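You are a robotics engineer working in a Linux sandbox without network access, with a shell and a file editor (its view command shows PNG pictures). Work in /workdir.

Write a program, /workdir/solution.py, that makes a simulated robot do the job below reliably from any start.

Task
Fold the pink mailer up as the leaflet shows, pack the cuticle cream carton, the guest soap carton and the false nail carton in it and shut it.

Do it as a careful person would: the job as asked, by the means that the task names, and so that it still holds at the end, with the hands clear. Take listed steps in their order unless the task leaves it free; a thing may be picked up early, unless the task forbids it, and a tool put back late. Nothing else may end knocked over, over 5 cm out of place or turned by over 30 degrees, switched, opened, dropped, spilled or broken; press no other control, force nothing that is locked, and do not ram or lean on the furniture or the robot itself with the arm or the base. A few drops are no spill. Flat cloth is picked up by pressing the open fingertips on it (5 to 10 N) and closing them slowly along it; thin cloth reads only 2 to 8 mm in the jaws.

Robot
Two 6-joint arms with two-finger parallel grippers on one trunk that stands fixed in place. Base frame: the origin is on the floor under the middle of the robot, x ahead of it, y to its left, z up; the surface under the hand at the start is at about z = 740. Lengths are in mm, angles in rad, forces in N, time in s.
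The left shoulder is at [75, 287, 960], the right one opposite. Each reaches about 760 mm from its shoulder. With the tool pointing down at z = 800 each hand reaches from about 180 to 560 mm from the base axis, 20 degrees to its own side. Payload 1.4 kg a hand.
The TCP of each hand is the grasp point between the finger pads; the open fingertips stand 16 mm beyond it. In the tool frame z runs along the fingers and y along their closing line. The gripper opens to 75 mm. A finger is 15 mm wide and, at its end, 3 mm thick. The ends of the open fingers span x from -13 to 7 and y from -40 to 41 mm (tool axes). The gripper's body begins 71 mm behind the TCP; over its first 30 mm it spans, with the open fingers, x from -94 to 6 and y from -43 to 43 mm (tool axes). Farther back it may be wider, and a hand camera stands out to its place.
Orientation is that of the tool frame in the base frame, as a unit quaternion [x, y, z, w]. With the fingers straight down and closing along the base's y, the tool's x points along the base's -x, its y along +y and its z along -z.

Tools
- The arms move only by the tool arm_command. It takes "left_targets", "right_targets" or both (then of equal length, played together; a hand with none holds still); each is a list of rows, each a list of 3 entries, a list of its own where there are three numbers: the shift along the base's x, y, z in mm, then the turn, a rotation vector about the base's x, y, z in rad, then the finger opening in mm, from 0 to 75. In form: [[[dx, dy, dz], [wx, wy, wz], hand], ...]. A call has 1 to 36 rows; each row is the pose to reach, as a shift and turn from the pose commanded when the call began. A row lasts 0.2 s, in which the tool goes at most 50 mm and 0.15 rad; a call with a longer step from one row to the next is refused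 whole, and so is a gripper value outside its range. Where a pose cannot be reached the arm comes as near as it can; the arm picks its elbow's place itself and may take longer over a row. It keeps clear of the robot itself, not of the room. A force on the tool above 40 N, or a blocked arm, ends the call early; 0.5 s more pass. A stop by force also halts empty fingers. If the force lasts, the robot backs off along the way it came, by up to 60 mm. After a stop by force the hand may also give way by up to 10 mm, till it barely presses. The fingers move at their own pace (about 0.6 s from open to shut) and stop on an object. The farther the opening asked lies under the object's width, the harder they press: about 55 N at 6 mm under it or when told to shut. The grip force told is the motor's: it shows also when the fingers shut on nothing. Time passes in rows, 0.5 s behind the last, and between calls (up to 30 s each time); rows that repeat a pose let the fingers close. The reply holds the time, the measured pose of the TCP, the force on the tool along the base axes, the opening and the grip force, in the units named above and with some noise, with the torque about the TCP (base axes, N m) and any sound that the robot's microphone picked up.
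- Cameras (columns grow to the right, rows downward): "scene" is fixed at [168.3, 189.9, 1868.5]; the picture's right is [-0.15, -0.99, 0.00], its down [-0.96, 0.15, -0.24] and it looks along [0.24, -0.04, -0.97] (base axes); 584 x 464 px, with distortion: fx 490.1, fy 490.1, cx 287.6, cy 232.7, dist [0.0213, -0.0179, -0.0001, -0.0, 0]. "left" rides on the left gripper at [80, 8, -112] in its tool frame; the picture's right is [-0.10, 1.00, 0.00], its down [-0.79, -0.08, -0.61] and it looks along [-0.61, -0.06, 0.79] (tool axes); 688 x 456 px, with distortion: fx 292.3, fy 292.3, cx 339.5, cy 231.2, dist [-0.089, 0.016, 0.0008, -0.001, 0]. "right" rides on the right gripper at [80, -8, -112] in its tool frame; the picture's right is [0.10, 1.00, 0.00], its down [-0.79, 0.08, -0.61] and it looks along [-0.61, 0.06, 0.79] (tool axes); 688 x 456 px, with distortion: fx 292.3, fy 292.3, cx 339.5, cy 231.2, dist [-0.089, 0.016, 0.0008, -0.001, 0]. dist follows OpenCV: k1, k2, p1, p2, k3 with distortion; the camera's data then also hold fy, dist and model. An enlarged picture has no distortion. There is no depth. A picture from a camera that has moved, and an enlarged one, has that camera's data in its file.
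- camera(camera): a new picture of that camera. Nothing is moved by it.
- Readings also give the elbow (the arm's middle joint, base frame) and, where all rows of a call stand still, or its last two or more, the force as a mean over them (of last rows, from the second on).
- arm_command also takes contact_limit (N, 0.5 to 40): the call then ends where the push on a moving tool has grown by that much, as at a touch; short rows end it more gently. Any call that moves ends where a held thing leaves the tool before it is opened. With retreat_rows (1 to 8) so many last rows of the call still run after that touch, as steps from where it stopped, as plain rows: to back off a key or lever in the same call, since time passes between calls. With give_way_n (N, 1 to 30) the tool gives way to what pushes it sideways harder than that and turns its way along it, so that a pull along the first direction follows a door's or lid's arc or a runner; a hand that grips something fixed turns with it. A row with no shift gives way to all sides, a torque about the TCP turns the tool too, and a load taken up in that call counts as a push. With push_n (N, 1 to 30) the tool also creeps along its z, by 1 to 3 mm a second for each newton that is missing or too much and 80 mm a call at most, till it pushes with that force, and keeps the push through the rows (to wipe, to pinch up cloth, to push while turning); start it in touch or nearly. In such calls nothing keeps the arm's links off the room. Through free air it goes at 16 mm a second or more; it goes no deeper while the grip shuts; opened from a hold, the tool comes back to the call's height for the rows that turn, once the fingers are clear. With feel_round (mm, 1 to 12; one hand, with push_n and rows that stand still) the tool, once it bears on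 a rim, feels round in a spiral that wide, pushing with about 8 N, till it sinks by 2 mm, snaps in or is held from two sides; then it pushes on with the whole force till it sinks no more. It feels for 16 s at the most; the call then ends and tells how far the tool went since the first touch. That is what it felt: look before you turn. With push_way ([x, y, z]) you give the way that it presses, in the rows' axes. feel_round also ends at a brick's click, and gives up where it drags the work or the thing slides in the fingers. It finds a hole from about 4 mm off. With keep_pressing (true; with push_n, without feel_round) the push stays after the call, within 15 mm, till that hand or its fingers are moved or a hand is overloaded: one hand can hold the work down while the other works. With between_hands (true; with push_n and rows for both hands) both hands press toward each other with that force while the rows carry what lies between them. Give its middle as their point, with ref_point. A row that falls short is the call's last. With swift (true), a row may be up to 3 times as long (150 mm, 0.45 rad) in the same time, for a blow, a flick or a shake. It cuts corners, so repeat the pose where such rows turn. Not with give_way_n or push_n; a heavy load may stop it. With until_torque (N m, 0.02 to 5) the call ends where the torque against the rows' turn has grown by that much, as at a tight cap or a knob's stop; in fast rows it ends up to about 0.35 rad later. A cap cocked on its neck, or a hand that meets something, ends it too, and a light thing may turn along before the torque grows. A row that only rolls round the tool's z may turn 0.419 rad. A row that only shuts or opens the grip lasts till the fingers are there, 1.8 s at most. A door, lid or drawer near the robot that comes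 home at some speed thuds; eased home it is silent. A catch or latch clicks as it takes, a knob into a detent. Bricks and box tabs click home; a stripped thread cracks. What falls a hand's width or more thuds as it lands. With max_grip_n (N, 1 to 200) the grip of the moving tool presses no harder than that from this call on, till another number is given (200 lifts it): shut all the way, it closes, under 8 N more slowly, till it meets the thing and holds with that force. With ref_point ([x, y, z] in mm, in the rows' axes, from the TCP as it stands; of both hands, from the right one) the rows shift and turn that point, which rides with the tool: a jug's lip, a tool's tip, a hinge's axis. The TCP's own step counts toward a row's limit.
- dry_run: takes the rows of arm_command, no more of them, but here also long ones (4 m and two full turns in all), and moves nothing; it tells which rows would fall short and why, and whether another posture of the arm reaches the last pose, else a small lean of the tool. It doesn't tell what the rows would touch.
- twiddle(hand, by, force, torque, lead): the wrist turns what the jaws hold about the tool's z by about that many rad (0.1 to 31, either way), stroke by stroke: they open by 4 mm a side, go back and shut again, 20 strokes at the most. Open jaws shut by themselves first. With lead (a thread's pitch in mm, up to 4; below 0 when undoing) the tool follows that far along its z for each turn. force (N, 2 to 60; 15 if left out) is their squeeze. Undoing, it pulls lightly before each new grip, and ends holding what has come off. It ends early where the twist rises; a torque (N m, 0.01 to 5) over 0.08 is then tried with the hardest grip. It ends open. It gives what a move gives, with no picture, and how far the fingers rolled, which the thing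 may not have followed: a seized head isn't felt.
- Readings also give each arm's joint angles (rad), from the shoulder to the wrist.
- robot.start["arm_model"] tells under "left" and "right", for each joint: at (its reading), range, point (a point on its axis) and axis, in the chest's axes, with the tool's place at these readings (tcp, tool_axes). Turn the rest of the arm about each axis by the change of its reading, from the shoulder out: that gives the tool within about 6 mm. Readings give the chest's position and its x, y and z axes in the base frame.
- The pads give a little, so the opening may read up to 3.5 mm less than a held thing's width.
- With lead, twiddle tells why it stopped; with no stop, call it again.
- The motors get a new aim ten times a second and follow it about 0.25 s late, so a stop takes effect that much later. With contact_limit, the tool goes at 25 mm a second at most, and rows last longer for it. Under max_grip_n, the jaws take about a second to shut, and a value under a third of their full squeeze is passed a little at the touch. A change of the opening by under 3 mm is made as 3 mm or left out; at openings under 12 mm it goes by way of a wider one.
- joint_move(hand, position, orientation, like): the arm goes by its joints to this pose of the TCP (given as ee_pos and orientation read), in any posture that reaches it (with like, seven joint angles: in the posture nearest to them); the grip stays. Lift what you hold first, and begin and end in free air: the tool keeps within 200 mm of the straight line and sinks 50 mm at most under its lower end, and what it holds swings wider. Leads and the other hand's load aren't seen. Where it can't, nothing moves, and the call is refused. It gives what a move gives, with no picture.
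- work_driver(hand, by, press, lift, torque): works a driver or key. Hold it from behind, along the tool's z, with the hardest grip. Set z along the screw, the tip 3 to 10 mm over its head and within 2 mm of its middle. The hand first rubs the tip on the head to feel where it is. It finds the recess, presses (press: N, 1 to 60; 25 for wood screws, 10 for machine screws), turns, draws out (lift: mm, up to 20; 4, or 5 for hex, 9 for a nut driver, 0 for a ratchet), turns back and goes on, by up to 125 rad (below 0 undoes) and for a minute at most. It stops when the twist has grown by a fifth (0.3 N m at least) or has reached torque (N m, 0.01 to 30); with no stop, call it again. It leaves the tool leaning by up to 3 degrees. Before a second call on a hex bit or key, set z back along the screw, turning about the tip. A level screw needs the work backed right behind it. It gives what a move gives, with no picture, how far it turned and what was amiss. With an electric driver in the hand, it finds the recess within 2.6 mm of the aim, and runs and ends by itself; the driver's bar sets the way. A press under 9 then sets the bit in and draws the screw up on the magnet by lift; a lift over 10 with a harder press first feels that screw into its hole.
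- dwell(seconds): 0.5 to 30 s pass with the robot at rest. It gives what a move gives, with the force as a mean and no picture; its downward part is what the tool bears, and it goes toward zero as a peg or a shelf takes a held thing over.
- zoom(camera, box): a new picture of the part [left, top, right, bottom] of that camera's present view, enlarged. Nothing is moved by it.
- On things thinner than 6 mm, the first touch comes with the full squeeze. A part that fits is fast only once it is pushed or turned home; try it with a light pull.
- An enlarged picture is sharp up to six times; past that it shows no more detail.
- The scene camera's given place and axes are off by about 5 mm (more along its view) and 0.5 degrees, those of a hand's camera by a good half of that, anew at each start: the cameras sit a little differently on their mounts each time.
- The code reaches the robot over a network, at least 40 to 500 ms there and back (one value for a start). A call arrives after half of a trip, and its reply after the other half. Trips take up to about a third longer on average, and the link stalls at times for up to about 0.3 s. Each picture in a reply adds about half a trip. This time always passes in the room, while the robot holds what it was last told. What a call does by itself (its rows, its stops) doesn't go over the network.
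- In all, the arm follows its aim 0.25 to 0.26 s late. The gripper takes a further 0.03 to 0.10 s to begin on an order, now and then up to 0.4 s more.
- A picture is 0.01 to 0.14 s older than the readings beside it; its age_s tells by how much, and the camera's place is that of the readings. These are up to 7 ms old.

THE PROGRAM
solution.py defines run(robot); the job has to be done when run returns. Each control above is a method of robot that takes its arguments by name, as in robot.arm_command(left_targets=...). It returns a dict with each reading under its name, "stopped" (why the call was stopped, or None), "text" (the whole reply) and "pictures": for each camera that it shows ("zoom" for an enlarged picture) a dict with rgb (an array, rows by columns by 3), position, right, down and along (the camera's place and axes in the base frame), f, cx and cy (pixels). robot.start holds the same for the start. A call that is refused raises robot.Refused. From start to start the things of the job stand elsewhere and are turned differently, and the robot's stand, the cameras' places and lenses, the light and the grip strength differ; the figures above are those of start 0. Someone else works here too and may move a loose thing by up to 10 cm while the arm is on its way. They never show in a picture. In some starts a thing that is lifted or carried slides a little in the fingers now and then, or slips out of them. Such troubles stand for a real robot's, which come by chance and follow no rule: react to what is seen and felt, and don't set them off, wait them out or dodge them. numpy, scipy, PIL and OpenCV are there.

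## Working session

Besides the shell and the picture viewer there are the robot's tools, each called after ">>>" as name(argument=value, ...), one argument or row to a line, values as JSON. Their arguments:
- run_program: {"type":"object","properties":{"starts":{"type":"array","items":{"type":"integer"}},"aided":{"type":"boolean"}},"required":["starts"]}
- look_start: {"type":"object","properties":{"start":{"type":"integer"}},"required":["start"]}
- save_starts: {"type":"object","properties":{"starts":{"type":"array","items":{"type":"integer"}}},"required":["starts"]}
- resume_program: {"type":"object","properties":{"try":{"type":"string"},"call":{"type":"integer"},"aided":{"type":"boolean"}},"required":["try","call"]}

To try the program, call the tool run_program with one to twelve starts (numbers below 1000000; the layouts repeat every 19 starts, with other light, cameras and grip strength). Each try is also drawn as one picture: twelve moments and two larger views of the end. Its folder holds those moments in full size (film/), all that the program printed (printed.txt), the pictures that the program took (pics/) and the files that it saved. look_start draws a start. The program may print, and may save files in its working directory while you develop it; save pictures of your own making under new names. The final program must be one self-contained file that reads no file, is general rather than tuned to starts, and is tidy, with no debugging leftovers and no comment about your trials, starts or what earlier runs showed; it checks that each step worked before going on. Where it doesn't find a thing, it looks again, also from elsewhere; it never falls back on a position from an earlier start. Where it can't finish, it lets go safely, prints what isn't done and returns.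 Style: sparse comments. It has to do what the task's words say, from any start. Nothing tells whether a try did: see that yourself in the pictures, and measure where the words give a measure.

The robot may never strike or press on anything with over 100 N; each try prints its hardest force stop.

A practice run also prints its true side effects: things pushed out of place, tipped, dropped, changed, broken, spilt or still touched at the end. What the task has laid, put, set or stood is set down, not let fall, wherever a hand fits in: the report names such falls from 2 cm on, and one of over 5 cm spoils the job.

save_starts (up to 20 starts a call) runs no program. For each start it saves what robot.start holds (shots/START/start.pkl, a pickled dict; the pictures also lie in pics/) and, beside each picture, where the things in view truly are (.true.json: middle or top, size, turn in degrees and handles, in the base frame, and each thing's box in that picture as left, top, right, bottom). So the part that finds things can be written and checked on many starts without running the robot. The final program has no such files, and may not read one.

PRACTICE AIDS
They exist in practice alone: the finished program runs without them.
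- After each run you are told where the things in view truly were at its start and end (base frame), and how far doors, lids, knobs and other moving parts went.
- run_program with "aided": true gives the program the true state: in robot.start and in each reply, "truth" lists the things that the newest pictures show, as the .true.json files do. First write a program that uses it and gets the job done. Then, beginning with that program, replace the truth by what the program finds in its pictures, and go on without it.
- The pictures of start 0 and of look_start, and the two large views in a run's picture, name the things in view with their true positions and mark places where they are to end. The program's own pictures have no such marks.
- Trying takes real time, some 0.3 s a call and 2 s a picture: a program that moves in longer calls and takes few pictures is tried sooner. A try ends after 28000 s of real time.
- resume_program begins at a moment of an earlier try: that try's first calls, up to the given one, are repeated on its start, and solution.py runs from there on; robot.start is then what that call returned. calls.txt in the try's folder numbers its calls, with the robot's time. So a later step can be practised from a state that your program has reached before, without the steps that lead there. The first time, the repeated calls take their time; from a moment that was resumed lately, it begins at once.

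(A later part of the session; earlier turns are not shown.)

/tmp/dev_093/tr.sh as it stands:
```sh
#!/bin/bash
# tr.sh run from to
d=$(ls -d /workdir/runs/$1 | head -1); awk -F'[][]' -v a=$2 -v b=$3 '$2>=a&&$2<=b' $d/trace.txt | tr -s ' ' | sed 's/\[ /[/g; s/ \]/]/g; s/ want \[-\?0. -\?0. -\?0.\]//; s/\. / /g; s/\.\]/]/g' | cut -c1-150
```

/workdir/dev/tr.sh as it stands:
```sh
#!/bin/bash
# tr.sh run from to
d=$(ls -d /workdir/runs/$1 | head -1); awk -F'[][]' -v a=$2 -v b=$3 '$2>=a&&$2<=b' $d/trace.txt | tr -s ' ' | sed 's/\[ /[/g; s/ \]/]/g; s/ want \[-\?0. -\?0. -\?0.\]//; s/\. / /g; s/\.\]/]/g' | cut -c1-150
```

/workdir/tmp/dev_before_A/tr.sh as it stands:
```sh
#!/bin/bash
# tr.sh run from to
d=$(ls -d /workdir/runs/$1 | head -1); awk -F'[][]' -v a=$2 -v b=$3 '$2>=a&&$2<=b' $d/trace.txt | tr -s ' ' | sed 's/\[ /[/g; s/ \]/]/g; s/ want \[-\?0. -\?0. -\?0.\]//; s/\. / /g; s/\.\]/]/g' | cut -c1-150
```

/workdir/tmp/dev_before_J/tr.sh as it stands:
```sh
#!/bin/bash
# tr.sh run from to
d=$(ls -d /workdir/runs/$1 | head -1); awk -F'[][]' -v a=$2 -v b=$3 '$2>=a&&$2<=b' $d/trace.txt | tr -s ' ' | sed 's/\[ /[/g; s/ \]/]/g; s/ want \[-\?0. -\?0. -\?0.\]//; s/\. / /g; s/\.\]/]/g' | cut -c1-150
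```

```bash
cd /workdir; cat dev/c7_strokes.py; cat dev/mk.sh; cat dev/lg.sh; cat tmp/ck.py; cat tmp/sh.py; cat tmp/ob.py
```

```text
class Arc:
    """The circle that a panel's edge follows about a level hinge, against a moment in N mm."""

    def __init__(self, hinge, out, radius, moment=0.0):
        self.pivot, self.out, self.radius, self.moment = vec(*hinge, BOARD / 2), out, radius, moment

    def way(self, angle):
        return self.out * np.cos(np.radians(angle)) + UP * np.sin(np.radians(angle))

    def at(self, angle, short=0.0, behind=BOARD / 2):
        return self.pivot + (self.radius - short) * self.way(angle) - behind * self.way(angle + 90)

    def aimed(self, finger, lean, ahead=0.0):
        """A hand that closes in the arc's plane, that finger outermost, its tips swung inward by lean."""
        return turn(np.cross(UP, self.out), lean) @ aimed(bearing(self.out) - 90 * finger, ahead)


def peel(hand, arc, finger, lifts, inset, squeeze, ahead=0.0):
    """Pins a flat panel down at its hinge with one finger and levers its edge up with the other."""
    def pose(angle, grip, squeeze=0):
        return Pose(foot, arc.aimed(finger, 3 - angle, ahead), grip, -finger, -UP * 15, squeeze).resting()

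    foot = arc.pivot - arc.out * inset + UP * BOARD / 2
    on = pose(3, 75).but(force=(0, 0, 0))
    hand.approach(on.but(UP * 40))
    hand.land(on, 15)
    foot = foot + hand.goal.tip - on.tip
    push, span = dict(push_n=20, push_way=[0, 0, -1]), arc.radius + inset
    for lift in lifts:
        hand.move(*[pose(0, 75)] * 3, **push)
        hand.move(*[pose(0, span, 20)] * 7, max_grip_n=squeeze, **push)
        hand.move(*(pose(max(a, 0), span, 20) for a in np.linspace(-1.5, 5, 13)), pose(lift, span, 20), speed=6, **push)
        hand.move(pose(lift / 2, span, 20), pose(lift / 3, 75), pose(lift / 3, 75), pose(0, 75), speed=3, **push)
    hand.leave(UP * 40)


def sweep(hand, arc, finger, start, top, end, leans, grips, bite, depth, gap=6):
    """Sets a pad against a raised edge, swings that over to `top` and lets it back as far as `end`."""
    def pose(angle, share, held):
        lean = np.interp(angle, *leans)
        push = arc.way(angle + 90) * arc.moment / arc.radius * share - arc.way(angle) * bite * ramp(angle, 70, 30) * held
        return Pose(arc.at(angle) - depth * arc.way(max(90 - lean, angle)), arc.aimed(finger, lean),
                    np.interp(angle, *grips), finger, push)

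    first = pose(start, 0, 0).but(arc.out * gap)
    hand.approach(first.but(UP * 50))
    hand.move(first, first)
    hand.settle()
    hand.move(*[pose(start, 0.3, 0.8)] * 3, speed=6)
    hand.move(*(pose(a, ramp(a, start - 20, start + 20), 1) for a in np.linspace(start, top, 30)), speed=12)
    if end < top:
        hand.move(*(pose(a, ramp(a, end, top), 0) for a in np.linspace(top, end, 12)), speed=20)
        hand.leave(arc.out * 6 + UP * (depth + 15))


def overbend(hand, pose, pushes):
    """Forces a wall over, step by step, until its ears give; then eases it back upright."""
    for _ in range(3):
        with suppress(Blocked):
            for angle, newtons in pushes:
                hand.move(pose(angle, newtons), speed=4)
        if angle >= pushes[-2][0]:
            break
        hand.track([pose(a, 4) for a in (135, 125, 130, 140)], 8, 1)
    back = *np.linspace(angle, 140, 12), *np.linspace(135, 79, 12)
    hand.move(*(pose(a, 4.5 * ramp(a, 85, 160)) for a in back), speed=12)


def flat_way(angle):
    return heading(angle)[:2]


def on_side(outer, top, inner, r):
    """Width and height of a point on the inner wall's outside, r from its hinge."""
    angle = outer + top + inner
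    return (vec(88.3, BOARD / 2) + 63.1 * flat_way(outer) + 6.6 * flat_way(outer + top) + r * flat_way(angle)
            - BOARD / 2 * flat_way(angle + 90))


def side_pose(s, at, lean, grip, finger, force=(0, 0)):
    """A hand that closes across a side wall, its tips swung inward by lean; finger 1 is the outer one."""
    x, ahead = (-18, 22 + 0.6 * max(0, lean - 28)) if s > 0 else (-12, 28)
    return Pose((x, s * at[0], at[1]), turn(-s * X, lean) @ aimed(0, ahead), grip, finger * s,
                (0, s * force[0], force[1]))


def lift_side(hand, s, outer, inner):
    """Lifts a side flap upright by its peeled edge, so that it stays half raised."""
    def pose(angle, share, inward=0.0):
        angles = angle, 7 * share, inner + 9 * share
        slope = sum(angles)
        lean = np.interp(slope, (10, 80, 150), (32, 22, 30))
        at = on_side(*angles, 60.4) - np.interp(slope, (20, 90), (7, 15)) * flat_way(max(90 - lean, slope))
        return side_pose(s, at, lean, np.interp(slope, (30, 70), (50, 28)), 1,
                         1.3 * share * flat_way(slope + 90) - inward * flat_way(angle + 4))

    hook = pose(outer, 0, 2.5)
    on, level = hook.but(s * Y * 10, force=(0, 0, 0)), 0 * UP
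    hand.approach(on.but(UP * 40))
    if hook.tip[2] < 14:
        on = on.but(-UP * on.tip[2]).resting()
        hand.land(on, 4)
        level = UP * (hand.goal.tip[2] - on.tip[2])
    hand.move(*[on.but(level + UP)] * 2)
    hand.settle()
    hand.move(*[hook.but(UP * (hand.goal.tip[2] - hook.tip[2]))] * 3, speed=5)
    hand.move(*(pose(a, ramp(a, outer, outer + 25), 2.5 * ramp(a, 45, 15)).but(level)
                for a in np.linspace(outer + 2, 88, 16)), speed=9)
    hand.move(*(pose(a, ramp(a, 42, 88)) for a in np.linspace(88, 36, 8)), speed=12)
    hand.leave(s * Y * 25 + UP * 20)


def roll_side(hand, s, outer, top, inner):
    """Stands the outer wall up and rolls the inner one down, the other finger propping the outer wall.

    The push starts close to the two creases: farther out only the inner one would bend.
    """
    def pose(outer, top, inner, lean, force, r=15, grip=None):
        at = on_side(outer, top, inner, r)
        return side_pose(s, at, lean, grip or (91.2 - at[0]) / np.cos(np.radians(lean)), -1, force)

    first = pose(outer, top, inner, 55, (0, 0), grip=30)
    hand.approach(first.but(s * Y * 45 + UP * 22))
    hand.move(*[first.but(s * Y * 12)] * 2)
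    hand.settle()
    rise = [pose(a, top + 3 * k, inner + 3 * k, 55, k * 1.8 * flat_way(a + 100), grip=30)
            for a, k in zip(np.linspace(outer, 89, 8), np.minimum(np.arange(8) / 3, 1))]
    curl = [pose(90, a, max(inner, 16) + a / 10, lean, force, r) for a, lean, force, r in (
        (22, 53, (-5, -3.5), 15), (45, 43, (-3.5, -5), 15), (68, 30, (-2.5, -5.5), 16), (90, 15, (-2.5, -5.5), 19))]
    for part in (rise, curl[:2], curl[2:],
                 [pose(90, 92, 45, 5, (-3, -4), 25), pose(90, 92, 60, 0, (-4, -3), 31)],
                 [pose(90, 92, 70, 0, (-5, -2), 34), pose(90, 92, 80, 0, (-6, -2), 36)]):
        hand.move(*part, speed=6, max_grip_n=30)
        if hand.now().tip[2] > hand.goal.tip[2] + 17:
            hand.leave(UP * 45, UP * 45 + s * Y * 110)
            hand.arm.trail = []
            raise Failed('the inner wall has caught on something')


def seat_side(hand, s):
    """Pinches the rolled wall low down, draws its tab into the slot and presses its top flat."""
    astride = side_pose(s, (80, 30), 0, 29, 0)
    hand.move(astride, astride, *[astride.but(-UP * 13)] * 2, speed=4)
    hand.settle()
    low = astride.but(s * Y * 5 - UP * 13, grip=0)
    hand.move(*[low] * 7, max_grip_n=36)
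    for squeeze, sink in ((15, 4), (8, 7)):
        with suppress(Blocked):
            hand.move(hand.goal, hand.goal, *[low.but(-UP * sink, force=(0, s * 3, -1.6 * squeeze))] * 3,
                      speed=2, max_grip_n=squeeze)
    hand.move(hand.now().but(grip=0), *[hand.now().but(grip=30)] * 4)
    on = side_pose(s, (72, 66), 38, 0, 0).but(X * 10)
    hand.move(hand.goal.but(UP * 74), on.but(UP * 18), on.but(UP * 18))
    hand.move(on.but(UP * 7), on.but(UP * 7))
    hand.settle()
    hand.move(on, on.but(force=-UP * 10), speed=4)
    hand.move(on.but(-UP * 2, force=-UP * 19))
    hand.move(on.but(UP * 16), on.but(UP * 18, R=astride.R))


#!/bin/bash
# mk.sh [-o] [-s stop_regex] [-r run_prefix call] | mk.sh final
cd /workdir
if [ "$1" = final ]; then cat dev/c[0-9]_*.py > solution.py; python3 -m py_compile solution.py; exit; fi
O=False; S=; R=; P=
while [ -n "$1" ]; do case $1 in
 -o) O=True; shift;; -p) P=$2; shift 2;; -s) S=$2; shift 2;;
 -r) R="$R $(ls -d /workdir/runs/$2*/ck/$(printf %04d $3)_* | head -1)"; shift 3;; esac; done
cat dev/c[0-9]_*.py dev/dev.py > solution.py
echo "OVERRIDE, STOP, RESUME, PROBE = $O, '$S', '$R', '$P'" >> solution.py
python3 -m py_compile solution.py
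echo $R
#!/bin/bash
# lg.sh run from [to] : log without unremarkable observations
awk -F'[][]' -v a=$2 -v b=${3:-99999} '$2>=a&&$2<=b' /workdir/runs/$1/log.txt | grep -Ev 'obs [lrs+]+ 0\.[5-9].*\)\s*$' | sed -E 's/ +/ /g; s/ [0-9.]+s \[[^]]*\]//; s/ cpu=.*//; s/; the commanded.*//; s/\(the readings.*//' | cut -c1-${W:-160}
exec(open('/workdir/tmp/load.py').read())
import sys
_src=open('/workdir/dev/dev.py').read()
TRUTH,_S={}, {}
exec(_src[_src.index('def _restore'):_src.index('def _compare')])
class _R: pass
def load(run, call):
    d=glob.glob('/workdir/runs/'+run+'*')[0]
    r=_R(); r.start=pickle.load(open(d+'/start.pkl','rb')); j=Job(r)
    _restore(j,pickle.load(open(glob.glob(f'{d}/ck/{call:04d}_*')[0],'rb'))); return j
def info(hand,p):
    j=hand.bench; pl=hand.placed(p); a=hand.arm; q=a.joints(pl)
    return f"{p.tip.round()} th{np.degrees(q[2]+a.chain.bend):.0f} lean{np.degrees(norm(log(pl.R@j.placed(p).R.T))):.0f}{'' if hand.reaches(p) else 'X'} res{(a.true(q)[0]-pl.tcp).round(1)} {np.degrees(a.chain.slack(q)).round()}"
exec(open('/workdir/tmp/ob.py').read().split("if __name__")[0])
ims=[]
for c in sys.argv[2:]:
    im=np.ascontiguousarray(picture(sys.argv[1], c)['rgb'][:, :, ::-1]); ims.append(cv2.resize(im, None, fx=456 / im.shape[0], fy=456 / im.shape[0]))
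sheet(ims, 3, 1300)
import sys
exec(open('/workdir/tmp/load.py').read())
_d = open('/workdir/dev/dev.py').read()
_S = {}; TRUTH = {}
exec(_d[_d.index('def _restore'):_d.index("@_wrap(World, 'observe')")])
def picture(run, count):
    p = pickle.load(open(f'/workdir/runs/{run}/im/{count}.pkl', 'rb')); p['rgb'] = cv2.imdecode(p['rgb'], 1)
    return p
class R0: pass
_jobs = {}
def load(run, count, k=0):
    s = pickle.load(open(sorted(glob.glob(f'/workdir/runs/{run}/obs/{count:04d}_*'), key=lambda f: int(f.split('_')[-1][:-4]))[k], 'rb'))
    if run not in _jobs:
        r = R0(); r.start = pickle.load(open(f'/workdir/runs/{run}/start.pkl', 'rb')); _jobs[run] = Job(r)
    w = _jobs[run]; TRUTH.clear(); _restore(w, s); _S['shown'] = {n: w[n] for n in BLANK.index}
    views = []
    for cam, c in s['views']:
        pic = picture(run, c); w.arms.call = lambda *a, **k: {'pictures': {cam: pic}}
        v = w.view(cam); v.rgb = cv2.undistort(np.ascontiguousarray(pic['rgb'][:, :, ::-1]), np.r_[np.c_[np.diag(v.f), v.c], [UP]], vec(*pic.get('dist', np.zeros(5)))); v.count = c
        views.append(v)
    return w, views, s
def draw(w, v):
    im = v.rgb.copy(); im[v.hidden > 0] = im[v.hidden > 0] * 0.6 + (60, 0, 0)
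    own, pts, uv, across, _, plain = v.rim(*w.frames())
    for p, pl in zip(uv, plain): cv2.circle(im, tuple(np.int32(p * 8)), 10, (0, 200, 0) if pl else (0, 255, 255), -1, cv2.LINE_AA, 3)
    return cv2.resize(im, None, fx=456 / im.shape[0], fy=456 / im.shape[0])
def sheet(ims, cols=2, width=1300):
    W = max(i.shape[1] for i in ims); ims = [np.pad(i, ((0, 0), (0, W - i.shape[1]), (0, 0))) for i in ims]; ims += [0 * ims[0]] * (-len(ims) % cols)
    im = np.vstack([np.hstack(ims[i:i + cols]) for i in range(0, len(ims), cols)]); k = min(1, width / im.shape[1])
    cv2.imwrite('/workdir/tmp/a.png', cv2.resize(im, None, fx=k, fy=k, interpolation=cv2.INTER_AREA))
if __name__ == '__main__':
    ims = []
    for c in sys.argv[2:]:
        w, views, s = load(sys.argv[1], *map(int, c.split('.')))
        print('prior', {n: f'{w[n]:.0f}~{w.spread(n):.0f}' for n in BLANK.index if w[n] or w.spread(n)})
        ok = w.observe(views, *s['args'][0], **s['args'][1]); print(ok, w.place, _compare(w, views[0].count))
        ims += [draw(w, v) for v in views]
    sheet(ims)
```

```bash
cd /workdir; cat dev/c2_blank.py | sed -n 85,210p; cat dev/dev.py
```

```text
def white_of(picture):
    """The colour of the pale surroundings, which tells the camera's cast."""
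    rgb = np.float32(picture['rgb']).reshape(-1, 3)
    rgb = rgb[rgb.sum(1) >= np.percentile(rgb.sum(1), 60)]
    red = (rgb[:, 0] - rgb[:, 1]) / rgb.sum(1)
    return np.median(rgb[red <= np.percentile(red, 70)], axis=0)


class View:
    """A picture freed of its lens and colour cast; R holds its right, down and along as columns."""

    # Hue, its tolerance and the least chroma.
    HUES = {'pink': (-11, 24, 0.06), 'orange': (27, 12, 0.12), 'green': (165, 25, 0.055), 'purple': (272, 32, 0.045)}

    def __init__(self, picture, white):
        self.p = vec(*picture['position'])
        self.R = Rot.from_matrix(np.transpose([picture[k] for k in ('right', 'down', 'along')])).as_matrix()
        self.f, self.c = vec(picture['f'], picture.get('fy', picture['f'])), vec(picture['cx'], picture['cy'])
        lens = np.r_[np.c_[np.diag(self.f), self.c], [UP]]
        rgb = np.float32(picture['rgb'])
        overexposed = np.clip((rgb[..., 0] - 244) / 8, 0, 1)
        rgb[..., 0] += 0.7 * overexposed * np.maximum(rgb[..., 0] - rgb[..., 1], 0)
        rgb = cv2.undistort(rgb, lens, vec(*picture.get('dist', np.zeros(5)))) / white
        self.size = np.array(rgb.shape[1::-1])
        self.light, self.red = rgb.mean(2), rgb[..., 0] - rgb[..., 1]
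        hue, saturation, value = cv2.split(cv2.cvtColor(cv2.GaussianBlur(rgb, (3, 3), 0), cv2.COLOR_RGB2HSV))
        coloured = (saturation > 0.15) & (saturation * value > 0.06)
        self.tints = {name: (saturation * value > chroma) & (abs(wrap(hue - middle)) < width)
                      for name, (middle, width, chroma) in self.HUES.items()}
        self.colours = {name: coloured & tint for name, tint in self.tints.items()}
        self.robot = cv2.morphologyEx(np.uint8((value < 0.33) & ~coloured), cv2.MORPH_OPEN, np.ones((5, 5)))
        xx = xy = yy = 0
        for image in (np.log(self.light + 0.08), 1.5 * self.red / (self.light + 0.1)):
            image = cv2.GaussianBlur(image, (0, 0), 1)
            dx, dy = cv2.Sobel(image, -1, 1, 0) / 8, cv2.Sobel(image, -1, 0, 1) / 8
            xx, xy, yy = xx + dx * dx, xy + dx * dy, yy + dy * dy
        xx, xy, yy = (cv2.GaussianBlur(v, (0, 0), 1.2) for v in (xx, xy, yy))
        self.grain = np.dstack([xx - yy, 2 * xy]) / (xx + yy + 0.001)[..., None]

    def project(self, points):
        q = (points - self.p) @ self.R
        return np.clip(q[..., :2] / np.maximum(q[..., 2:], 5) * self.f + self.c, -8000, 8000)

    def lift(self, uv, z):
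        """The point at a height that is seen at a pixel."""
        ray = self.R @ np.r_[(uv - self.c) / self.f, 1]
        return self.p + ray * (z - self.p[2]) / ray[2]

    def inside(self, uv, border=3):
        return ((uv > border) & (uv < self.size - 1 - border)).all(-1)

    def hide(self, centres, radii):
        """Marks where these balls of the robot may be in the way, and weighs each pixel for the mailer."""
        depth = (centres - self.p) @ self.R[:, 2]
        for uv, z, r in zip(self.project(centres), depth, radii):
            if z > r:
                cv2.circle(self.robot, tuple(map(int, uv)), int(self.f[0] * (r + 3) / z), 1, -1)
        cartons = np.uint8(self.colours['orange'] | self.colours['green'] | self.colours['purple'])
        cartons = cv2.morphologyEx(cartons, cv2.MORPH_OPEN, np.ones((5, 5)))
        self.hidden = cv2.dilate(self.robot | cartons, np.ones((5, 5))) & ~self.colours['pink']
        self.evidence = np.float32(2.0 * self.colours['pink'] - 1 + self.hidden)[::2, ::2].copy()

    @staticmethod
    def sample(image, uv):
        uv = np.float32(uv)
        return cv2.remap(image, uv[..., 0], uv[..., 1], cv2.INTER_LINEAR, borderMode=cv2.BORDER_REPLICATE)

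    def rim(self, R, t):
        """The mailer's visible edge points, their outward directions in the picture, and which border on no pink."""
        own, mate = BLANK.owner, BLANK.mate
        points = np.einsum('nij,nj->ni', R[own], BLANK.points) + t[own]
        outward, onward = (np.einsum('nij,nj->ni', R[i], BLANK.outward) for i in (own, mate))
        normal, sight = R[own, :, 2], unit(self.p - points)
        along = np.cross(normal, outward)
        aside = unit(np.cross(sight, along))
        aside *= np.sign((aside * outward).sum(1))[:, None]
        facing, cut = (sight * normal).sum(1), own == mate
        beyond = BLANK.crossings(R, t, self.p, points)
        beyond[own, range(len(own))] = beyond[mate, range(len(own))] = 0
        seen = np.where(cut, abs(facing) > 0.12, (aside * onward).sum(1) < -0.02) & (beyond.min(0) > -1.5)
        plain = (beyond.max(0) < 4) | cut & ((sight * outward).sum(1) > 0.3)
        points = points + BOARD / 2 * np.where(cut[:, None], normal * np.sign(facing)[:, None], aside)
        uv = self.project(points)
        step = self.project(points + along) - uv
        across = unit(step[:, ::-1] * (1, -1))
        across *= np.sign(((self.project(points + aside) - uv) * across).sum(1))[:, None]
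        seen &= self.inside(uv) & (sight @ self.R[:, 2] < -0.5)
        seen &= self.sample(self.hidden, (uv + 2 * across)[None])[0] == 0
        return own[seen], points[seen], uv[seen], across[seen], norm(step[seen]) * BLANK.SPACING, plain[seen]

    def agreement(self, R, t):
        """How well the mailer so posed explains the pink area and the edges in the picture."""
        shape = np.zeros_like(self.evidence)
        for poly in np.int32(self.project(BLANK.corners @ R.transpose(0, 2, 1) + t[:, None]) * 4):
            cv2.fillConvexPoly(shape, poly, 1, shift=3)
        score = 4 * float((shape * self.evidence).sum())
        _, _, uv, across, length, _ = self.rim(R, t)
        if len(uv):
            (a, b), (u, v) = self.sample(self.grain, uv[None])[0].T, across.T
            score += 5 * length @ (a * (u * u - v * v) + b * 2 * u * v - 0.35)
        return score / 150

    def edges(self, uv, across, span):
        """How far outward the nearest step from pink to not pink lies; nan where there is none."""
        s = np.arange(-span - 2, span + 2.01, 0.5)
        line = uv[:, None] + across[:, None] * s[:, None]
        side = across[:, None, ::-1] * (1, -1)
        red = sum(self.sample(self.red, line + d * side) for d in (-1.5, 0, 1.5)) / 3
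        light, hidden = self.sample(self.light, line), self.sample(self.hidden, line)
        fall = red[:, 2:-6] + red[:, 1:-7] - red[:, 6:-2] - red[:, 7:-1]
        inner, outer = red[:, :-8] / (light[:, :-8] + 0.03), red[:, 8:] / (light[:, 8:] + 0.03)
        peak = (fall >= np.roll(fall, 1, 1)) & (fall > np.roll(fall, -1, 1))
        peak &= (inner > 0.18) & (fall > 0.5 * red[:, :-8]) & (outer < 0.8 * inner)
        peak &= (hidden[:, 8:] == 0) & (light[:, :-8] > 0.2) & self.inside(line[:, 4:-4], 2)
        peak[:, [0, -1]] = False
        s = s[4:-4]
        j = np.where(peak, abs(s), np.inf).argmin(1).clip(1, len(s) - 2)
        n = np.arange(len(j))
        a, b, c = fall[n, j - 1], fall[n, j], fall[n, j + 1]
        return np.where(peak[n, j], s[j] + 0.25 * (a - c) / np.minimum(a - 2 * b + c, -1e-6), np.nan)




# ---------------- dev layer ----------------
import pickle as _pk, builtins as _b, time as _time, os as _os, traceback as _tb, sys as _sys
np.set_printoptions(precision=1, suppress=True, linewidth=200)
_log, _trace = open('log.txt', 'w'), open('trace.txt', 'w')
_S = dict(count=0, job=None, t=0, share=0)
TRUTH = {}
SHORT = {'front wall': 'front', 'back wall': 'back', 'lid': 'lid', 'tuck flap': 'flap'}
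for _s, _T in (('left', 'L'), ('right', 'R')):
    SHORT.update({_s + ' front ear': 'fear' + _T, _s + ' back ear': 'bear' + _T, _s + ' lid wing': 'wing' + _T,
                  _s + ' outer wall': 'outer' + _T, _s + ' wall top': 'top' + _T, _s + ' inner wall': 'inner' + _T})


def say(*a):
    _b.print(f"[{_S['count']}]", *a, file=_log, flush=True)


def print(*a):
    say('PRINT', *a)
    _b.print(*a)


def _wrap(cls, name):
    def deco(f):
        old = getattr(cls, name)
        def new(self, *a, **k):
            return f(old, self, *a, **k)
        new.__name__ = name
        setattr(cls, name, new)
    return deco


@_wrap(Arms, 'call')
def _(old, self, control, **kw):
    r = old(self, control, **kw)
    _S['count'] += 1
    _S['t'] = r.get('time_s', _S['t'])
    if control in ('camera', 'zoom'):
        _os.makedirs('im', exist_ok=True)
        p = dict(r['pictures']['zoom' if control == 'zoom' else kw['camera']])
        p['rgb'] = cv2.imencode('.png', p['rgb'])[1]
        _pk.dump(p, open(f"im/{_S['count']}.pkl", 'wb'))
    for t in r.get('truth') or []:
        if 'top' not in t:
            n = t['name'].replace('pink mailer ', '')
            TRUTH[SHORT.get(n, n)] = (_S['count'], t)
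    w = _S['job']
    if w and control == 'arm_command':
        f, names = _sys._getframe(), []
        while f:
            if f.f_code.co_name not in ('_', 'new', 'move', 'swing', 'call') and len(names) < 2:
                names.append(f.f_code.co_name)
            f = f.f_back
        for a in self.both:
            if a.name + '_targets' in kw:
                n, Z = a.now(), rz(w.place[2])
                heard = [l for l in r['text'].split('\n') if 'heard' in l]
                _b.print(f"[{_S['count']}]", '<'.join(names), a.name[0],  'tip', w.local(n.tip), 'err', (n.tip - a.goal.tip) @ Z,
                         'want', a.goal.force @ Z, 'F', a.felt @ Z, 'g', a.opening, r['stopped'] or '', *heard, file=_trace, flush=True)
                if 'out of reach' in r['text'] and not r['stopped']:
                    say('  ', '<'.join(names), *[l[:330] for l in r['text'].split('\n') if 'out of reach' in l])
                if heard or r['stopped']:
                    say('  ', '<'.join(names), (r['stopped'] or '')[:70], *heard)
    return r


@_wrap(World, 'view')
def _(old, self, *a, **k):
    v = old(self, *a, **k)
    v.count = _S['count']
    return v


@_wrap(World, 'fit')
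def _(old, self, *a):
    p, f = old(self, *a)
    _S['share'], _S['fits'] = f.sum() / (p.sum() + 10), _S.get('fits', 0) + 1
    _S['lost'] = [n for n, i in BLANK.index.items() if f[i] < 0.35 * p[i] - 2 and self.spread(n)]
    return p, f


def _arms(w):
    return {a.name: {k: vars(v) if k == 'goal' else [vars(p) for p in v] if k == 'trail' else v
                     for k, v in vars(a).items() if k not in ('chain', 'error')} for a in w.arms.both}


def _state(w):
    return dict(count=_S['count'], x=w.x.copy(), C=w.C.copy(), seen=w.seen.copy(), jitter=w.jitter.copy(), arms=_arms(w),
                pinching=(w.left.pinching, w.right.pinching), cartons=[dict(vars(c)) for c in w.cartons], truth=dict(TRUTH),
                clicks=w.arms.clicks, tries={(k[0].__name__, *k[1:]): v for k, v in w.tries.items()},
                rest={k: v for k, v in vars(w).items() if k not in (
                    'x', 'C', 'seen', 'jitter', 'arms', 'left', 'right', 'cartons', 'tries', 'overview', 'place', 'angles')})


def _restore(w, s):
    if len(s['x']) == 66:
        s['x'], s['C'] = np.insert(s['x'], (46, 66), 0), np.insert(np.insert(s['C'], (46, 66), 0, 0), (46, 66), 0, 1)
    w.x[:], w.C, w.seen, w.jitter, w.arms.clicks = s['x'], s['C'].copy(), s['seen'].copy(), s['jitter'], s['clicks']
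    for a in w.arms.both:
        a.chain.limits[:] = vars(a.chain).setdefault('orig', a.chain.limits.copy())
        if not s['C'][20:].any():
            a.narrow()
    for a in w.arms.both:
        vars(a).update(s['arms'][a.name])
        a.goal, a.trail = Pose(**a.goal), [Pose(**p) for p in a.trail]
    w.left.pinching, w.right.pinching = s['pinching']
    for c, v in zip(w.cartons, s['cartons']):
        vars(c).update(v)
    w.tries = {(getattr(w, k[0]), *k[1:]): v for k, v in s['tries'].items() if hasattr(w, k[0])}
    vars(w).update(s['rest'])
    TRUTH.update(s['truth'])
    _S['count'] = s['count']


def _compare(w, since, fix=False):
    out = []
    if 'pink mailer' in TRUTH and TRUTH['pink mailer'][0] >= since:
        m = TRUTH['pink mailer'][1]
        d = np.r_[w.place[:2] - m['centre'][:2], wrap(w.place[2] - m['yaw'] - 90)]
        out.append(f"d({d[0]:.0f},{d[1]:.0f},{d[2]:.1f})" + (f" TILT{m['tilt']}" if m['tilt'] > 1 else ''))
    for n in list(BLANK.index)[1:]:
        est, sd = w[n], w.spread(n)
        true = TRUTH[n][1]['now'] if n in TRUTH and TRUTH[n][0] >= since else None
        shown = _S.setdefault('shown', {})
        off = true is not None and abs(true - est) > 3
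        if off or abs(est - shown.get(n, 0)) > 2.5:
            shown[n] = est
            out.append(f"{n}={est:.0f}~{sd:.0f}" + ('' if true is None else f"/{true:.0f}") + ('!' if off else ''))
        if fix and true is not None and abs(true - est) > 6 and sd:
            w.angles[BLANK.index[n]] = w.seen[3 + BLANK.index[n]] = true
            out[-1] += 'FIX'
    return ' '.join(out)


@_wrap(World, 'observe')
def _(old, self, views, *a, **k):
    _os.makedirs('obs', exist_ok=True)
    state = _state(self)
    state.update(views=[(v.camera, v.count) for v in views], args=(a, k))
    t0, _S['fits'] = _time.process_time(), 0
    ok = old(self, views, *a, **k)
    state['after'] = self.x.copy()
    _pk.dump(state, open(f"obs/{_S['count']:04d}_{len(_os.listdir('obs'))}.pkl", 'wb'))
    say('  obs', '+'.join(v.camera[0] for v in views), f"{_S['share']:.2f}", '' if ok else 'REJECTED', f"{_time.process_time() - t0:.1f}s",
        self.place.round(), _compare(self, views[0].count, OVERRIDE and ok))
    _S['t2'] = _S.get('t2', 0) + (_S['fits'] > 1)
    return ok


for _name in ('locate', 'follow'):
    @_wrap(Carton, _name)
    def _(old, self, view, *a, **k):
        ok = old(self, view, *a, **k)
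        true = TRUTH.get(self.name, (0, None))
        d = ''
        if ok and true[0] >= view.count:
            d = f"d{self.p - true[1]['centre']} {wrap(2 * (bearing(self.R[:, 0]) - true[1]['yaw'])) / 2:.0f} tilt {true[1]['tilt']}"
        say('  ', old.__name__, self.colour, view.camera, ok, d)
        return ok


for _name in ('drag', 'swivel', 'carry'):
    @_wrap(Bench, _name)
    def _(old, self, *a):
        if old.__name__ != 'carry' or self.off(a[0], 12, 4):
            say('  ', old.__name__, *(np.round(v) for v in a))
        return old(self, *a)


@_wrap(Job, 'advance')
def _(old, self):
    _, choice, *arguments = self.steps[0]
    action = getattr(self, choice)(*arguments)
    if action:
        name = '_'.join([action[0].__name__, *map(str, action[1:])])
        _os.makedirs('ck', exist_ok=True)
        _pk.dump(_state(self), open(f"ck/{_S['count']:04d}_{name}.pkl", 'wb'))
        say('==', name, f"t={_S['t']:.0f} cpu={_time.process_time():.0f}")
        if STOP and re.match(STOP, name):
            raise SystemExit
    return old(self)


@_wrap(Hand, 'move')
def _(old, self, *poses, **k):
    caller = _sys._getframe(2).f_code.co_name
    if not (PROBE and re.match(PROBE, caller)):
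        return old(self, *poses, **k)
    n = 4 if len(poses) > 7 else 1
    n = len(poses) if poses[0] is poses[-1] else n
    for i in range(0, len(poses), n):
        old(self, *poses[i:i + n], **k)
        count = _S['count']
        self.arms.call('camera', camera=self.name)
        self.arms.call('camera', camera='scene')
        side = 'L' if self.name == 'left' else 'R'
        names = ['outer' + side, 'top' + side, 'inner' + side, 'fear' + side, 'bear' + side, 'wing' + side, 'front', 'back', 'lid', 'flap']
        say('  probe', caller, self.now().tip.round(), self.arm.felt.round(), self.arm.opening,
            *(f"{n[:2]}{TRUTH[n][1]['now']:.0f}" for n in names if n in TRUTH and TRUTH[n][0] > count))


@_wrap(World, 'freeze')
def _(old, self):
    for a in self.arms.both:
        say('  cal', a.name, np.degrees(a.error[:6]), a.error[11:14], 'stretch', a.error[20].round(), np.sqrt(np.diag(self.C)[self.SLOTS[a.name]][20]).round(1))
    old(self)


@_wrap(Job, 'leave_lid')
def _(old, self):
    say('  lid tip', self.right.now().tip)
    old(self)


class _Resumed:
    def __init__(self, robot, start):
        self._r, self.start = robot, start

    def __getattr__(self, name):
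        return getattr(self._r, name)


def run(robot):
    global RESUME
    if RESUME:
        def gap(f):
            s = _pk.load(open(f, 'rb'))['arms']
            return sum(norm(s[n]['p'] - robot.start[n + '_ee_pos']) for n in s)
        RESUME = min(RESUME.split(), key=gap)
        say('resume', RESUME, gap(RESUME))
        robot = _Resumed(robot, _pk.load(open(_os.path.dirname(RESUME) + '/../start.pkl', 'rb')))
    _pk.dump(dict(robot.start), open('start.pkl', 'wb'))
    job = _S['job'] = Job(robot)
    try:
        if RESUME:
            steps = job.steps
            _restore(job, _pk.load(open(RESUME, 'rb')))
            job.steps = steps[-len(job.steps):]
            job.tries = {}
            while job.steps:
                job.advance()
        else:
            job.work()
    except Failed as trouble:
        print(f'Stopped: {trouble}. Not done: {"; ".join(step[0] for step in job.steps)}.')
    except SystemExit:
        return
    except Exception:
        say(_tb.format_exc())
        raise
    job.clear()
    say('END', f"t={_S['t']:.0f} cpu={_time.process_time():.0f}")
```

```bash
cd /workdir; cp -r dev tmp/dev_before_K; ls runs | tail -14; bash dev/lg.sh 105_start38 0 | head -40; echo; bash dev/lg.sh 105_start51 0 | head -70
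```

```text
103_start8
104_start23
105_start23
105_start38
105_start40
105_start45
105_start47
105_start49
105_start50
105_start51
105_start52
105_start53
105_start54
105_start55
[1] == measure t=4
[4] locate green scene True d[ 0.9 3.2 -0.5] -1 tilt 0
[5] locate orange scene True d[1.5 3.9 0. ] 1 tilt 0
[6] locate purple scene True d[ 2. 4.1 -0.5] 0 tilt 0
[20] swivel -16.0 [399. 248.]
[42] swivel -4.0 [399. 248.]
[61] drag [-11. 42.]
[110] PRINT Trying again: the right hand cannot reach [371. 168. 840.].
[111] == measure t=160
[113] PRINT Trying again: the right hand cannot reach [ 290. -420. 930.].
[113] == measure t=160
[115] PRINT Trying again: the right hand cannot reach [ 290. -420. 930.].
[115] == measure t=160
[117] PRINT Trying again: the right hand cannot reach [ 290. -420. 930.].
[117] == measure t=160
[119] PRINT Trying again: the right hand cannot reach [ 290. -420. 930.].
[119] == measure t=160
[121] PRINT Trying again: the right hand cannot reach [ 290. -420. 930.].
[121] == measure t=160
[121] PRINT Stopped: measure has failed six times. Not done: measuring the mailer; standing up the back wall; standing up the front wall; folding the left side;
[121] END t=160

[1] == measure t=4
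[4] locate green scene True d[ 0.6 -2.2 -0.5] -1 tilt 0
[5] locate orange scene True d[-0.2 -2. 0. ] -1 tilt 0
[6] locate purple scene True d[-0. -1.9 -0.5] 0 tilt 0
[20] drag [ 1. -107.]
[36] swivel -40.0 [407. 293.]
[52] go<survey left hand out of reach, approached as far as the arm can: row 19 (row 19: the arm would meet the robot's body; short by 16.0 mm and 0.017 rad)
[53] back_out<survey left hand out of reach, approached as far as the arm can: row 1 (row 1: the arm would meet the robot's body; short by 11.0 mm and 0.052 rad
[53] PRINT Trying again: left hand out of reach, approached as far as the arm can: row 1 (row 1: the arm would meet the robot's body; short by 11.0 mm and 0.052
[54] back_out<clear left hand out of reach, approached as far as the arm can: row 1 (row 1: the arm would meet the robot's body; short by 10.0 mm and 0.052 rad)
[56] == measure t=100
[59] locate green scene True d[ 0.3 -2.3 -0.5] -1 tilt 0
[60] locate orange scene True d[-0.3 -1.9 0. ] 0 tilt 0
[61] locate purple scene True d[-0.6 -1.9 -0.5] 0 tilt 0
[75] swivel -40.0 [409. 294.]
[96] drag [102. -14.]
[106] drag<lay left hand out of reach, approached as far as the arm can: row 1 (row 1: the arm would meet the robot's body; short by 2.0 mm and 0.0 rad)
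[106] PRINT Trying again: left hand out of reach, approached as far as the arm can: row 1 (row 1: the arm would meet the robot's body; short by 2.0 mm and 0.0 r
[108] == measure t=190
[111] locate green scene True d[-0.6 -2.7 -0.5] -1 tilt 0
[112] locate orange scene True d[-0.6 -2.8 0. ] 0 tilt 0
[113] locate purple scene True d[-0.8 -3. -0.5] 0 tilt 0
[127] drag [102. -14.]
[141] drag<lay left hand out of reach, approached as far as the arm can: row 2 (row 2: the arm would meet the robot's body; short by 8.0 mm and 0.035 rad)
[141] PRINT Trying again: left hand out of reach, approached as far as the arm can: row 2 (row 2: the arm would meet the robot's body; short by 8.0 mm and 0.035
[143] == measure t=250
[146] locate green scene True d[-0.4 -1.8 -0.5] -1 tilt 0
[147] locate orange scene True d[-0.9 -2. 0. ] 0 tilt 0
[148] locate purple scene True d[-1.2 -3. -0.5] 0 tilt 0
[162] drag [102. -14.]
[174] drag<lay left hand out of reach, approached as far as the arm can: row 1 (row 1: the arm would meet the robot's body; short by 2.0 mm and 0.0 rad)
[174] PRINT Trying again: left hand out of reach, approached as far as the arm can: row 1 (row 1: the arm would meet the robot's body; short by 2.0 mm and 0.0 r
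[176] == measure t=308
[179] locate green scene True d[-0.2 -2.5 -0.5] -1 tilt 0
[180] locate orange scene True d[-0.8 -2.7 0. ] 0 tilt 0
[181] locate purple scene True d[-1.1 -2.4 -0.5] 0 tilt 0
[195] drag [104. -14.]
[209] drag<lay left hand out of reach, approached as far as the arm can: row 1 (row 1: the arm would meet the robot's body; short by 2.0 mm and 0.0 rad)
[209] PRINT Trying again: left hand out of reach, approached as far as the arm can: row 1 (row 1: the arm would meet the robot's body; short by 2.0 mm and 0.0 r
[211] == measure t=368
[214] locate green scene True d[ 0.5 -2.4 -0.5] -1 tilt 0
[215] locate orange scene True d[-0.1 -2.5 0. ] 0 tilt 0
[216] locate purple scene True d[-0.3 -2.3 -0.5] 0 tilt 0
[230] drag [103. -14.]
[243] drag<lay left hand out of reach, approached as far as the arm can: row 2 (row 2: the arm would meet the robot's body; short by 8.0 mm and 0.035 rad)
[243] PRINT Trying again: left hand out of reach, approached as far as the arm can: row 2 (row 2: the arm would meet the robot's body; short by 8.0 mm and 0.035
[245] == measure t=427
[245] PRINT Stopped: measure has failed six times. Not done: measuring the mailer; standing up the back wall; standing up the front wall; folding the left side;
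[246] END t=428
```

```bash
cd /workdir; bash dev/tr.sh 105_start38 96 122; awk -F'[][]' '$2>=96&&$2<=112' runs/105_start38/log.txt | cut -c1-200; echo; awk -F'[][]' '$2>=6&&$2<=108' runs/105_start51/log.txt | cut -c1-150;  bash dev/tr.sh 105_start51 36 107
```

```text
[97] go<calibrate l tip [-9.7 72.2 77.4] err [-1.9 1.9 -2.6] F [-1.9 -3.1 0.4] g 0.0 
[98] calibrate<measure l tip [-9.8 72.2 77.4] err [-2 1.9 -2.6] F [-1.5 -3.3 1.8] g 0.0 
[100] go<calibrate l tip [72.4 116.2 56.1] err [-0.8 -0.7 1.1] F [-2.8 -3.9 1.7] g 0.0 
[101] calibrate<measure l tip [72.4 116.2 56.1] err [-0.8 -0.7 1.1] F [-3 -4.3 1.1] g 0.0 
[103] go<calibrate l tip [102 145.6 43.4] err [0 0.5 -1.6] F [-3.8 -6.2 1.3] g 0.0 
[104] calibrate<measure l tip [101.9 145.5 43.5] err [-0.1 0.5 -1.5] F [-4.4 -5.2 2.6] g 0.0 
[106] go<park l tip [-202.8 297.8 189.1] err [-0.1 -2.5 -0.9] F [1 2.3 -0.2] g 74.9 
[108] go<calibrate r tip [55.8 -133.8 153.4] err [-0.9 6.5 3.4] F [-3.6 -6 -0.9] g 0.0 
[109] calibrate<measure r tip [55.7 -133.9 153.4] err [-1 6.4 3.4] F [-2 -5.3 -0.2] g 0.0 
[111] back_out<clear l tip [-203.1 298.2 189.3] err [-0.6 -2.4 -0.7] F [-0.7 -0.3 -1.2] g 74.9 
[96]   obs l 0.73  0.0s [351. 258. -14.] d(3,1,-0.5)
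[99]   obs l 0.75  0.0s [351. 259. -14.] d(3,2,-0.5)
[102]   obs l 0.78  0.0s [351. 259. -14.] d(3,2,-0.5)
[105]   obs l 0.81  0.0s [351. 259. -14.] d(3,2,-0.5)
[107]   obs s 0.64  0.0s [351. 259. -14.] d(3,2,-0.4)
[110]   obs r 0.80  0.0s [351. 258. -14.] d(3,1,-0.4)
[110] PRINT Trying again: the right hand cannot reach [371. 168. 840.].
[111] == measure t=160 cpu=8

[6]    locate purple scene True d[-0.  -1.9 -0.5] 0 tilt 0
[9]   obs l 0.80  0.0s [389. 352.  70.] d(2,-4,0.1)
[12]   obs l 0.71  0.0s [389. 353.  70.] d(2,-3,-0.0)
[15]   obs l 0.74  0.0s [389. 353.  70.] d(2,-3,-0.0)
[18]   obs l 0.73  0.0s [389. 353.  70.] d(2,-3,-0.2)
[20]   obs s 0.89  0.0s [389. 353.  70.] d(2,-3,-0.1)
[20]    drag [   1. -107.]
[23]   obs l+s 0.82  0.1s [388. 353.  70.] d(1,-3,-0.2)
[36]   obs l+s 0.81  0.2s [389. 276.  69.] d(1,-4,0.1)
[36]    swivel -40.0 [407. 293.]
[39]   obs l+s 0.80  0.0s [389. 276.  69.] d(1,-4,0.1)
[52]    go<survey left hand out of reach, approached as far as the arm can: row 19 (row 19: the arm would meet the robot's body; short by 16.0 mm and 
[53]    back_out<survey left hand out of reach, approached as far as the arm can: row 1 (row 1: the arm would meet the robot's body; short by 11.0 mm 
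[53] PRINT Trying again: left hand out of reach, approached as far as the arm can: row 1 (row 1: the arm would meet the robot's body; short by 11.0 mm
[54]    back_out<clear left hand out of reach, approached as far as the arm can: row 1 (row 1: the arm would meet the robot's body; short by 10.0 mm a
[56] == measure t=100 cpu=4
[58]   obs s 0.88  0.1s [323. 246.  35.] d(1,-3,-0.2)
[59]    locate green scene True d[ 0.3 -2.3 -0.5] -1 tilt 0
[60]    locate orange scene True d[-0.3 -1.9  0. ] 0 tilt 0
[61]    locate purple scene True d[-0.6 -1.9 -0.5] 0 tilt 0
[64]   obs l 0.78  0.0s [323. 246.  35.] d(1,-3,-0.2)
[67]   obs l 0.78  0.0s [324. 245.  35.] d(2,-4,-0.1)
[70]   obs l 0.76  0.0s [324. 246.  35.] d(2,-3,-0.2)
[73]   obs l 0.78  0.0s [323. 246.  35.] d(1,-3,-0.3)
[75]   obs s 0.89  0.0s [323. 246.  35.] d(1,-3,-0.3)
[75]    swivel -40.0 [409. 294.]
[78]   obs l+s 0.86  0.1s [322. 247.  35.] d(0,-2,-0.2)
[96]   obs l+s 0.81  0.3s [247. 259.  -2.] d(-0,-1,-0.6)
[96]    drag [102. -14.]
[99]   obs l+s 0.74  0.0s [246. 259.  -2.] d(-1,-1,-0.6)
[106]    drag<lay left hand out of reach, approached as far as the arm can: row 1 (row 1: the arm would meet the robot's body; short by 2.0 mm and 0.0
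[106] PRINT Trying again: left hand out of reach, approached as far as the arm can: row 1 (row 1: the arm would meet the robot's body; short by 2.0 mm
[108] == measure t=190 cpu=7
[37] go<approach l tip [61 -202.1 42.6] err [-1 -2.1 2.6] F [-1.8 7.7 0.5] g 0.0 
[40] approach<swivel l tip [63.1 -201.5 43.3] err [1.1 -1.5 3.3] F [-2.4 4.1 0.5] g 0.0 
[41] settle<approach l tip [63 -202.2 41.3] err [1 -2.2 1.3] F [-2.3 6.9 0.6] g 0.0 
[42] settle<approach l tip [60.2 -194.9 35.2] err [-1.8 5.1 -4.8] F [1 -7.1 -0.7] g 0.0 
[43] settle<approach l tip [60.5 -196.1 37.1] err [-1.5 3.9 -2.9] F [1.1 -4 -1.7] g 0.0 
[44] land<swivel l tip [61.3 -199.8 10.6] err [-0.7 0.2 2.6] F [-2.2 4 1.7] g 0.0 
[45] settle<land l tip [61.8 -201.3 8.1] err [-0.2 -1.3 0.1] F [-1.5 7.7 1.2] g 0.0 
[46] settle<land l tip [62.5 -202.2 8.8] err [0.5 -2.2 0.8] F [-2.6 7.3 1.9] g 0.0 
[47] settle<land l tip [61.6 -203.6 8.3] err [-0.4 -3.6 0.3] F [-2.7 7.1 1.6] g 0.0 
[48] land<swivel l tip [61.1 -199.5 2] err [-0.9 0.5 2] F [0.3 -5.1 9] g 0.0 
[49] land<swivel l tip [61.1 -199.7 2.6] err [-0.5 1.3 -2.3] want [0 0 -3] F [-1.8 8.1 4.6] g 0.0 
[50] swivel<lay l tip [-120.8 -142.9 0.3] err [6.4 -6.7 -4.6] want [-1.9 1.6 -2.5] F [5.4 -8.1 7.4] g 0.0 
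[51] leave<swivel l tip [-115.5 -152.7 65.1] err [-2.3 -3.3 -5.2] F [-0.9 1.8 -0.3] g 0.0 
[52] go<survey l tip [-48.9 86.1 132.9] err [6.1 -3.9 7.9] F [1.5 -1.3 0.9] g 0.0 
[53] back_out<survey l tip [-48 86.7 132.7] err [-119.6 291.8 67.6] F [1.4 -1.1 0.6] g 0.0 
[54] back_out<clear l tip [-48 86.7 132.7] err [-119.6 291.8 67.6] F [1.8 -1.6 0.8] g 0.0 
[55] go<park l tip [82.6 350.5 189.6] err [1.9 4.1 -0.4] F [-4.1 -2.3 -1.1] g 74.8 
[56] back_out<clear r tip [-365.8 -574.5 191.1] err [-3.5 -0.2 1.1] F [-0.7 -0.2 0] g 75.0 
[62] go<calibrate l tip [26.7 -19.6 196.3] err [2.1 -2.5 -3.7] F [3 -2.3 1.7] g 0.0 
[63] calibrate<measure l tip [26.7 -19.6 196.3] err [2.1 -2.5 -3.7] F [3 -2.4 0.6] g 0.0 
[65] go<calibrate l tip [40.9 8.5 113] err [-0.9 1 3] F [1.9 -2.3 -0.5] g 0.0 
[66] calibrate<measure l tip [40.9 8.5 113] err [-0.9 1 3] F [1.6 -1.9 -0.4] g 0.0 
[68] go<calibrate l tip [16.1 -12.8 100.3] err [-0.3 -1.4 0.3] F [0.1 0.7 1.6] g 0.0 
[69] calibrate<measure l tip [16 -12.8 100.3] err [-0.4 -1.3 0.3] F [-0.8 1.3 1] g 0.0 
[71] go<calibrate l tip [-9.6 -67.6 80.5] err [-0 -1.2 0.5] F [-0 0.5 2.6] g 0.0 
[72] calibrate<measure l tip [-9.8 -67.5 80.7] err [-0.3 -1.1 0.7] F [-0.8 -0.2 0.7] g 0.0 
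[74] go<park l tip [126.7 346.5 191.6] err [2 2.3 1.6] F [-3.7 -2 -0.8] g 75.0 
[76] go<approach l tip [58.7 -203.8 40.6] err [-3.3 -3.8 0.6] F [-4.5 6.7 0.2] g 0.0 
[79] approach<swivel l tip [59.4 -199.2 37.7] err [-2.6 0.8 -2.3] F [-2.1 2.8 -0.7] g 0.0 
[80] settle<approach l tip [61.4 -201.1 40.1] err [-0.6 -1.1 0.1] F [0.9 -2.3 0.2] g 0.0 
[81] settle<approach l tip [60.9 -199.3 38.6] err [-1.1 0.7 -1.4] F [1.7 -3.9 0.2] g 0.0 
[82] settle<approach l tip [61.8 -198.7 39.2] err [-0.2 1.3 -0.8] F [-0.1 0.1 -1.3] g 0.0 
[83] land<swivel l tip [63.9 -199.3 7.8] err [1.9 0.7 -0.2] F [2.2 -3.3 -0.3] g 0.0 
[84] settle<land l tip [62 -199.6 5.8] err [0 0.4 -2.2] F [1 -1.8 -1.7] g 0.0 
[85] settle<land l tip [62.8 -200.3 7] err [0.8 -0.3 -1] F [-0.8 1.7 -1.1] g 0.0 
[86] settle<land l tip [63.7 -201.3 8] err [1.7 -1.3 -0] F [0.4 -0.4 -0.9] g 0.0 
[87] land<swivel l tip [63 -200.1 4.1] err [1 -0.1 4.1] F [-3.5 6.1 3.1] g 0.0 
[88] land<swivel l tip [62.7 -200.2 4.1] err [0.7 -0.2 5.6] F [-4.3 6.5 2.1] g 0.0 
[89] land<swivel l tip [62.4 -200.3 3.6] err [0.4 -0.3 6.6] F [-3.4 4.9 5.3] g 0.0 
[90] land<swivel l tip [62 -200.2 3.4] err [-0 -0.2 7.9] F [1.5 -1.7 9.1] g 0.0 
[91] land<swivel l tip [63.9 -202.6 6.3] err [1.3 -1.4 1] want [0 0 -3] F [-1.5 1.9 0.1] g 0.0 
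[92] swivel<lay l tip [-123.3 -147 4.9] err [4 -10.8 -0.5] want [-1.9 1.6 -2.5] F [4.9 -4.7 3.6] g 0.0 
[93] leave<swivel l tip [-116.6 -155.5 75] err [-1 -2 0.1] F [-0.7 -1 -1.9] g 0.0 
[94] go<survey l tip [-55.5 91.8 127.3] err [-0.5 1.8 2.3] F [2.3 0.8 0.6] g 0.0 
[97] go<approach l tip [-12.8 -0.1 40.8] err [1.2 -0.1 -2] F [-1.1 0.3 1.7] g 0.0 
[100] approach<drag l tip [-14.2 0.1 40.5] err [-0.2 0.1 -2.3] F [0.4 0.7 0.2] g 0.0 
[101] settle<approach l tip [-14.8 -0.8 41.3] err [-0.8 -0.8 -1.5] F [0.6 0.6 -2.1] g 0.0 
[102] settle<approach l tip [-14.6 0.6 42.4] err [-0.6 0.6 -0.4] F [0.5 0.3 -2.9] g 0.0 
[103] land<drag l tip [-14.2 0.1 11.2] err [-0.2 0.1 0.4] F [-0.1 -1.2 2] g 0.0 
[104] land<drag l tip [-15.1 -0.2 3.3] err [-1.1 -0.2 0.5] F [0.9 -0.8 13.5] g 0.0 
[105] land<drag l tip [-14.4 -0.1 3.3] err [0.1 0.2 -0.5] want [0 0 -7] F [2.3 0.3 6.3] g 0.0 
[106] drag<lay l tip [-16.1 -0.6 3.2] err [-104 11.1 -0.6] want [4 -0.4 -7] F [-3 0.9 6] g 0.0 
[107] back_out<clear l tip [-15.2 -1.9 42.5] err [-1.5 -2 -0.3] F [-0.6 -0.5 -1.6] g 0.0 
```

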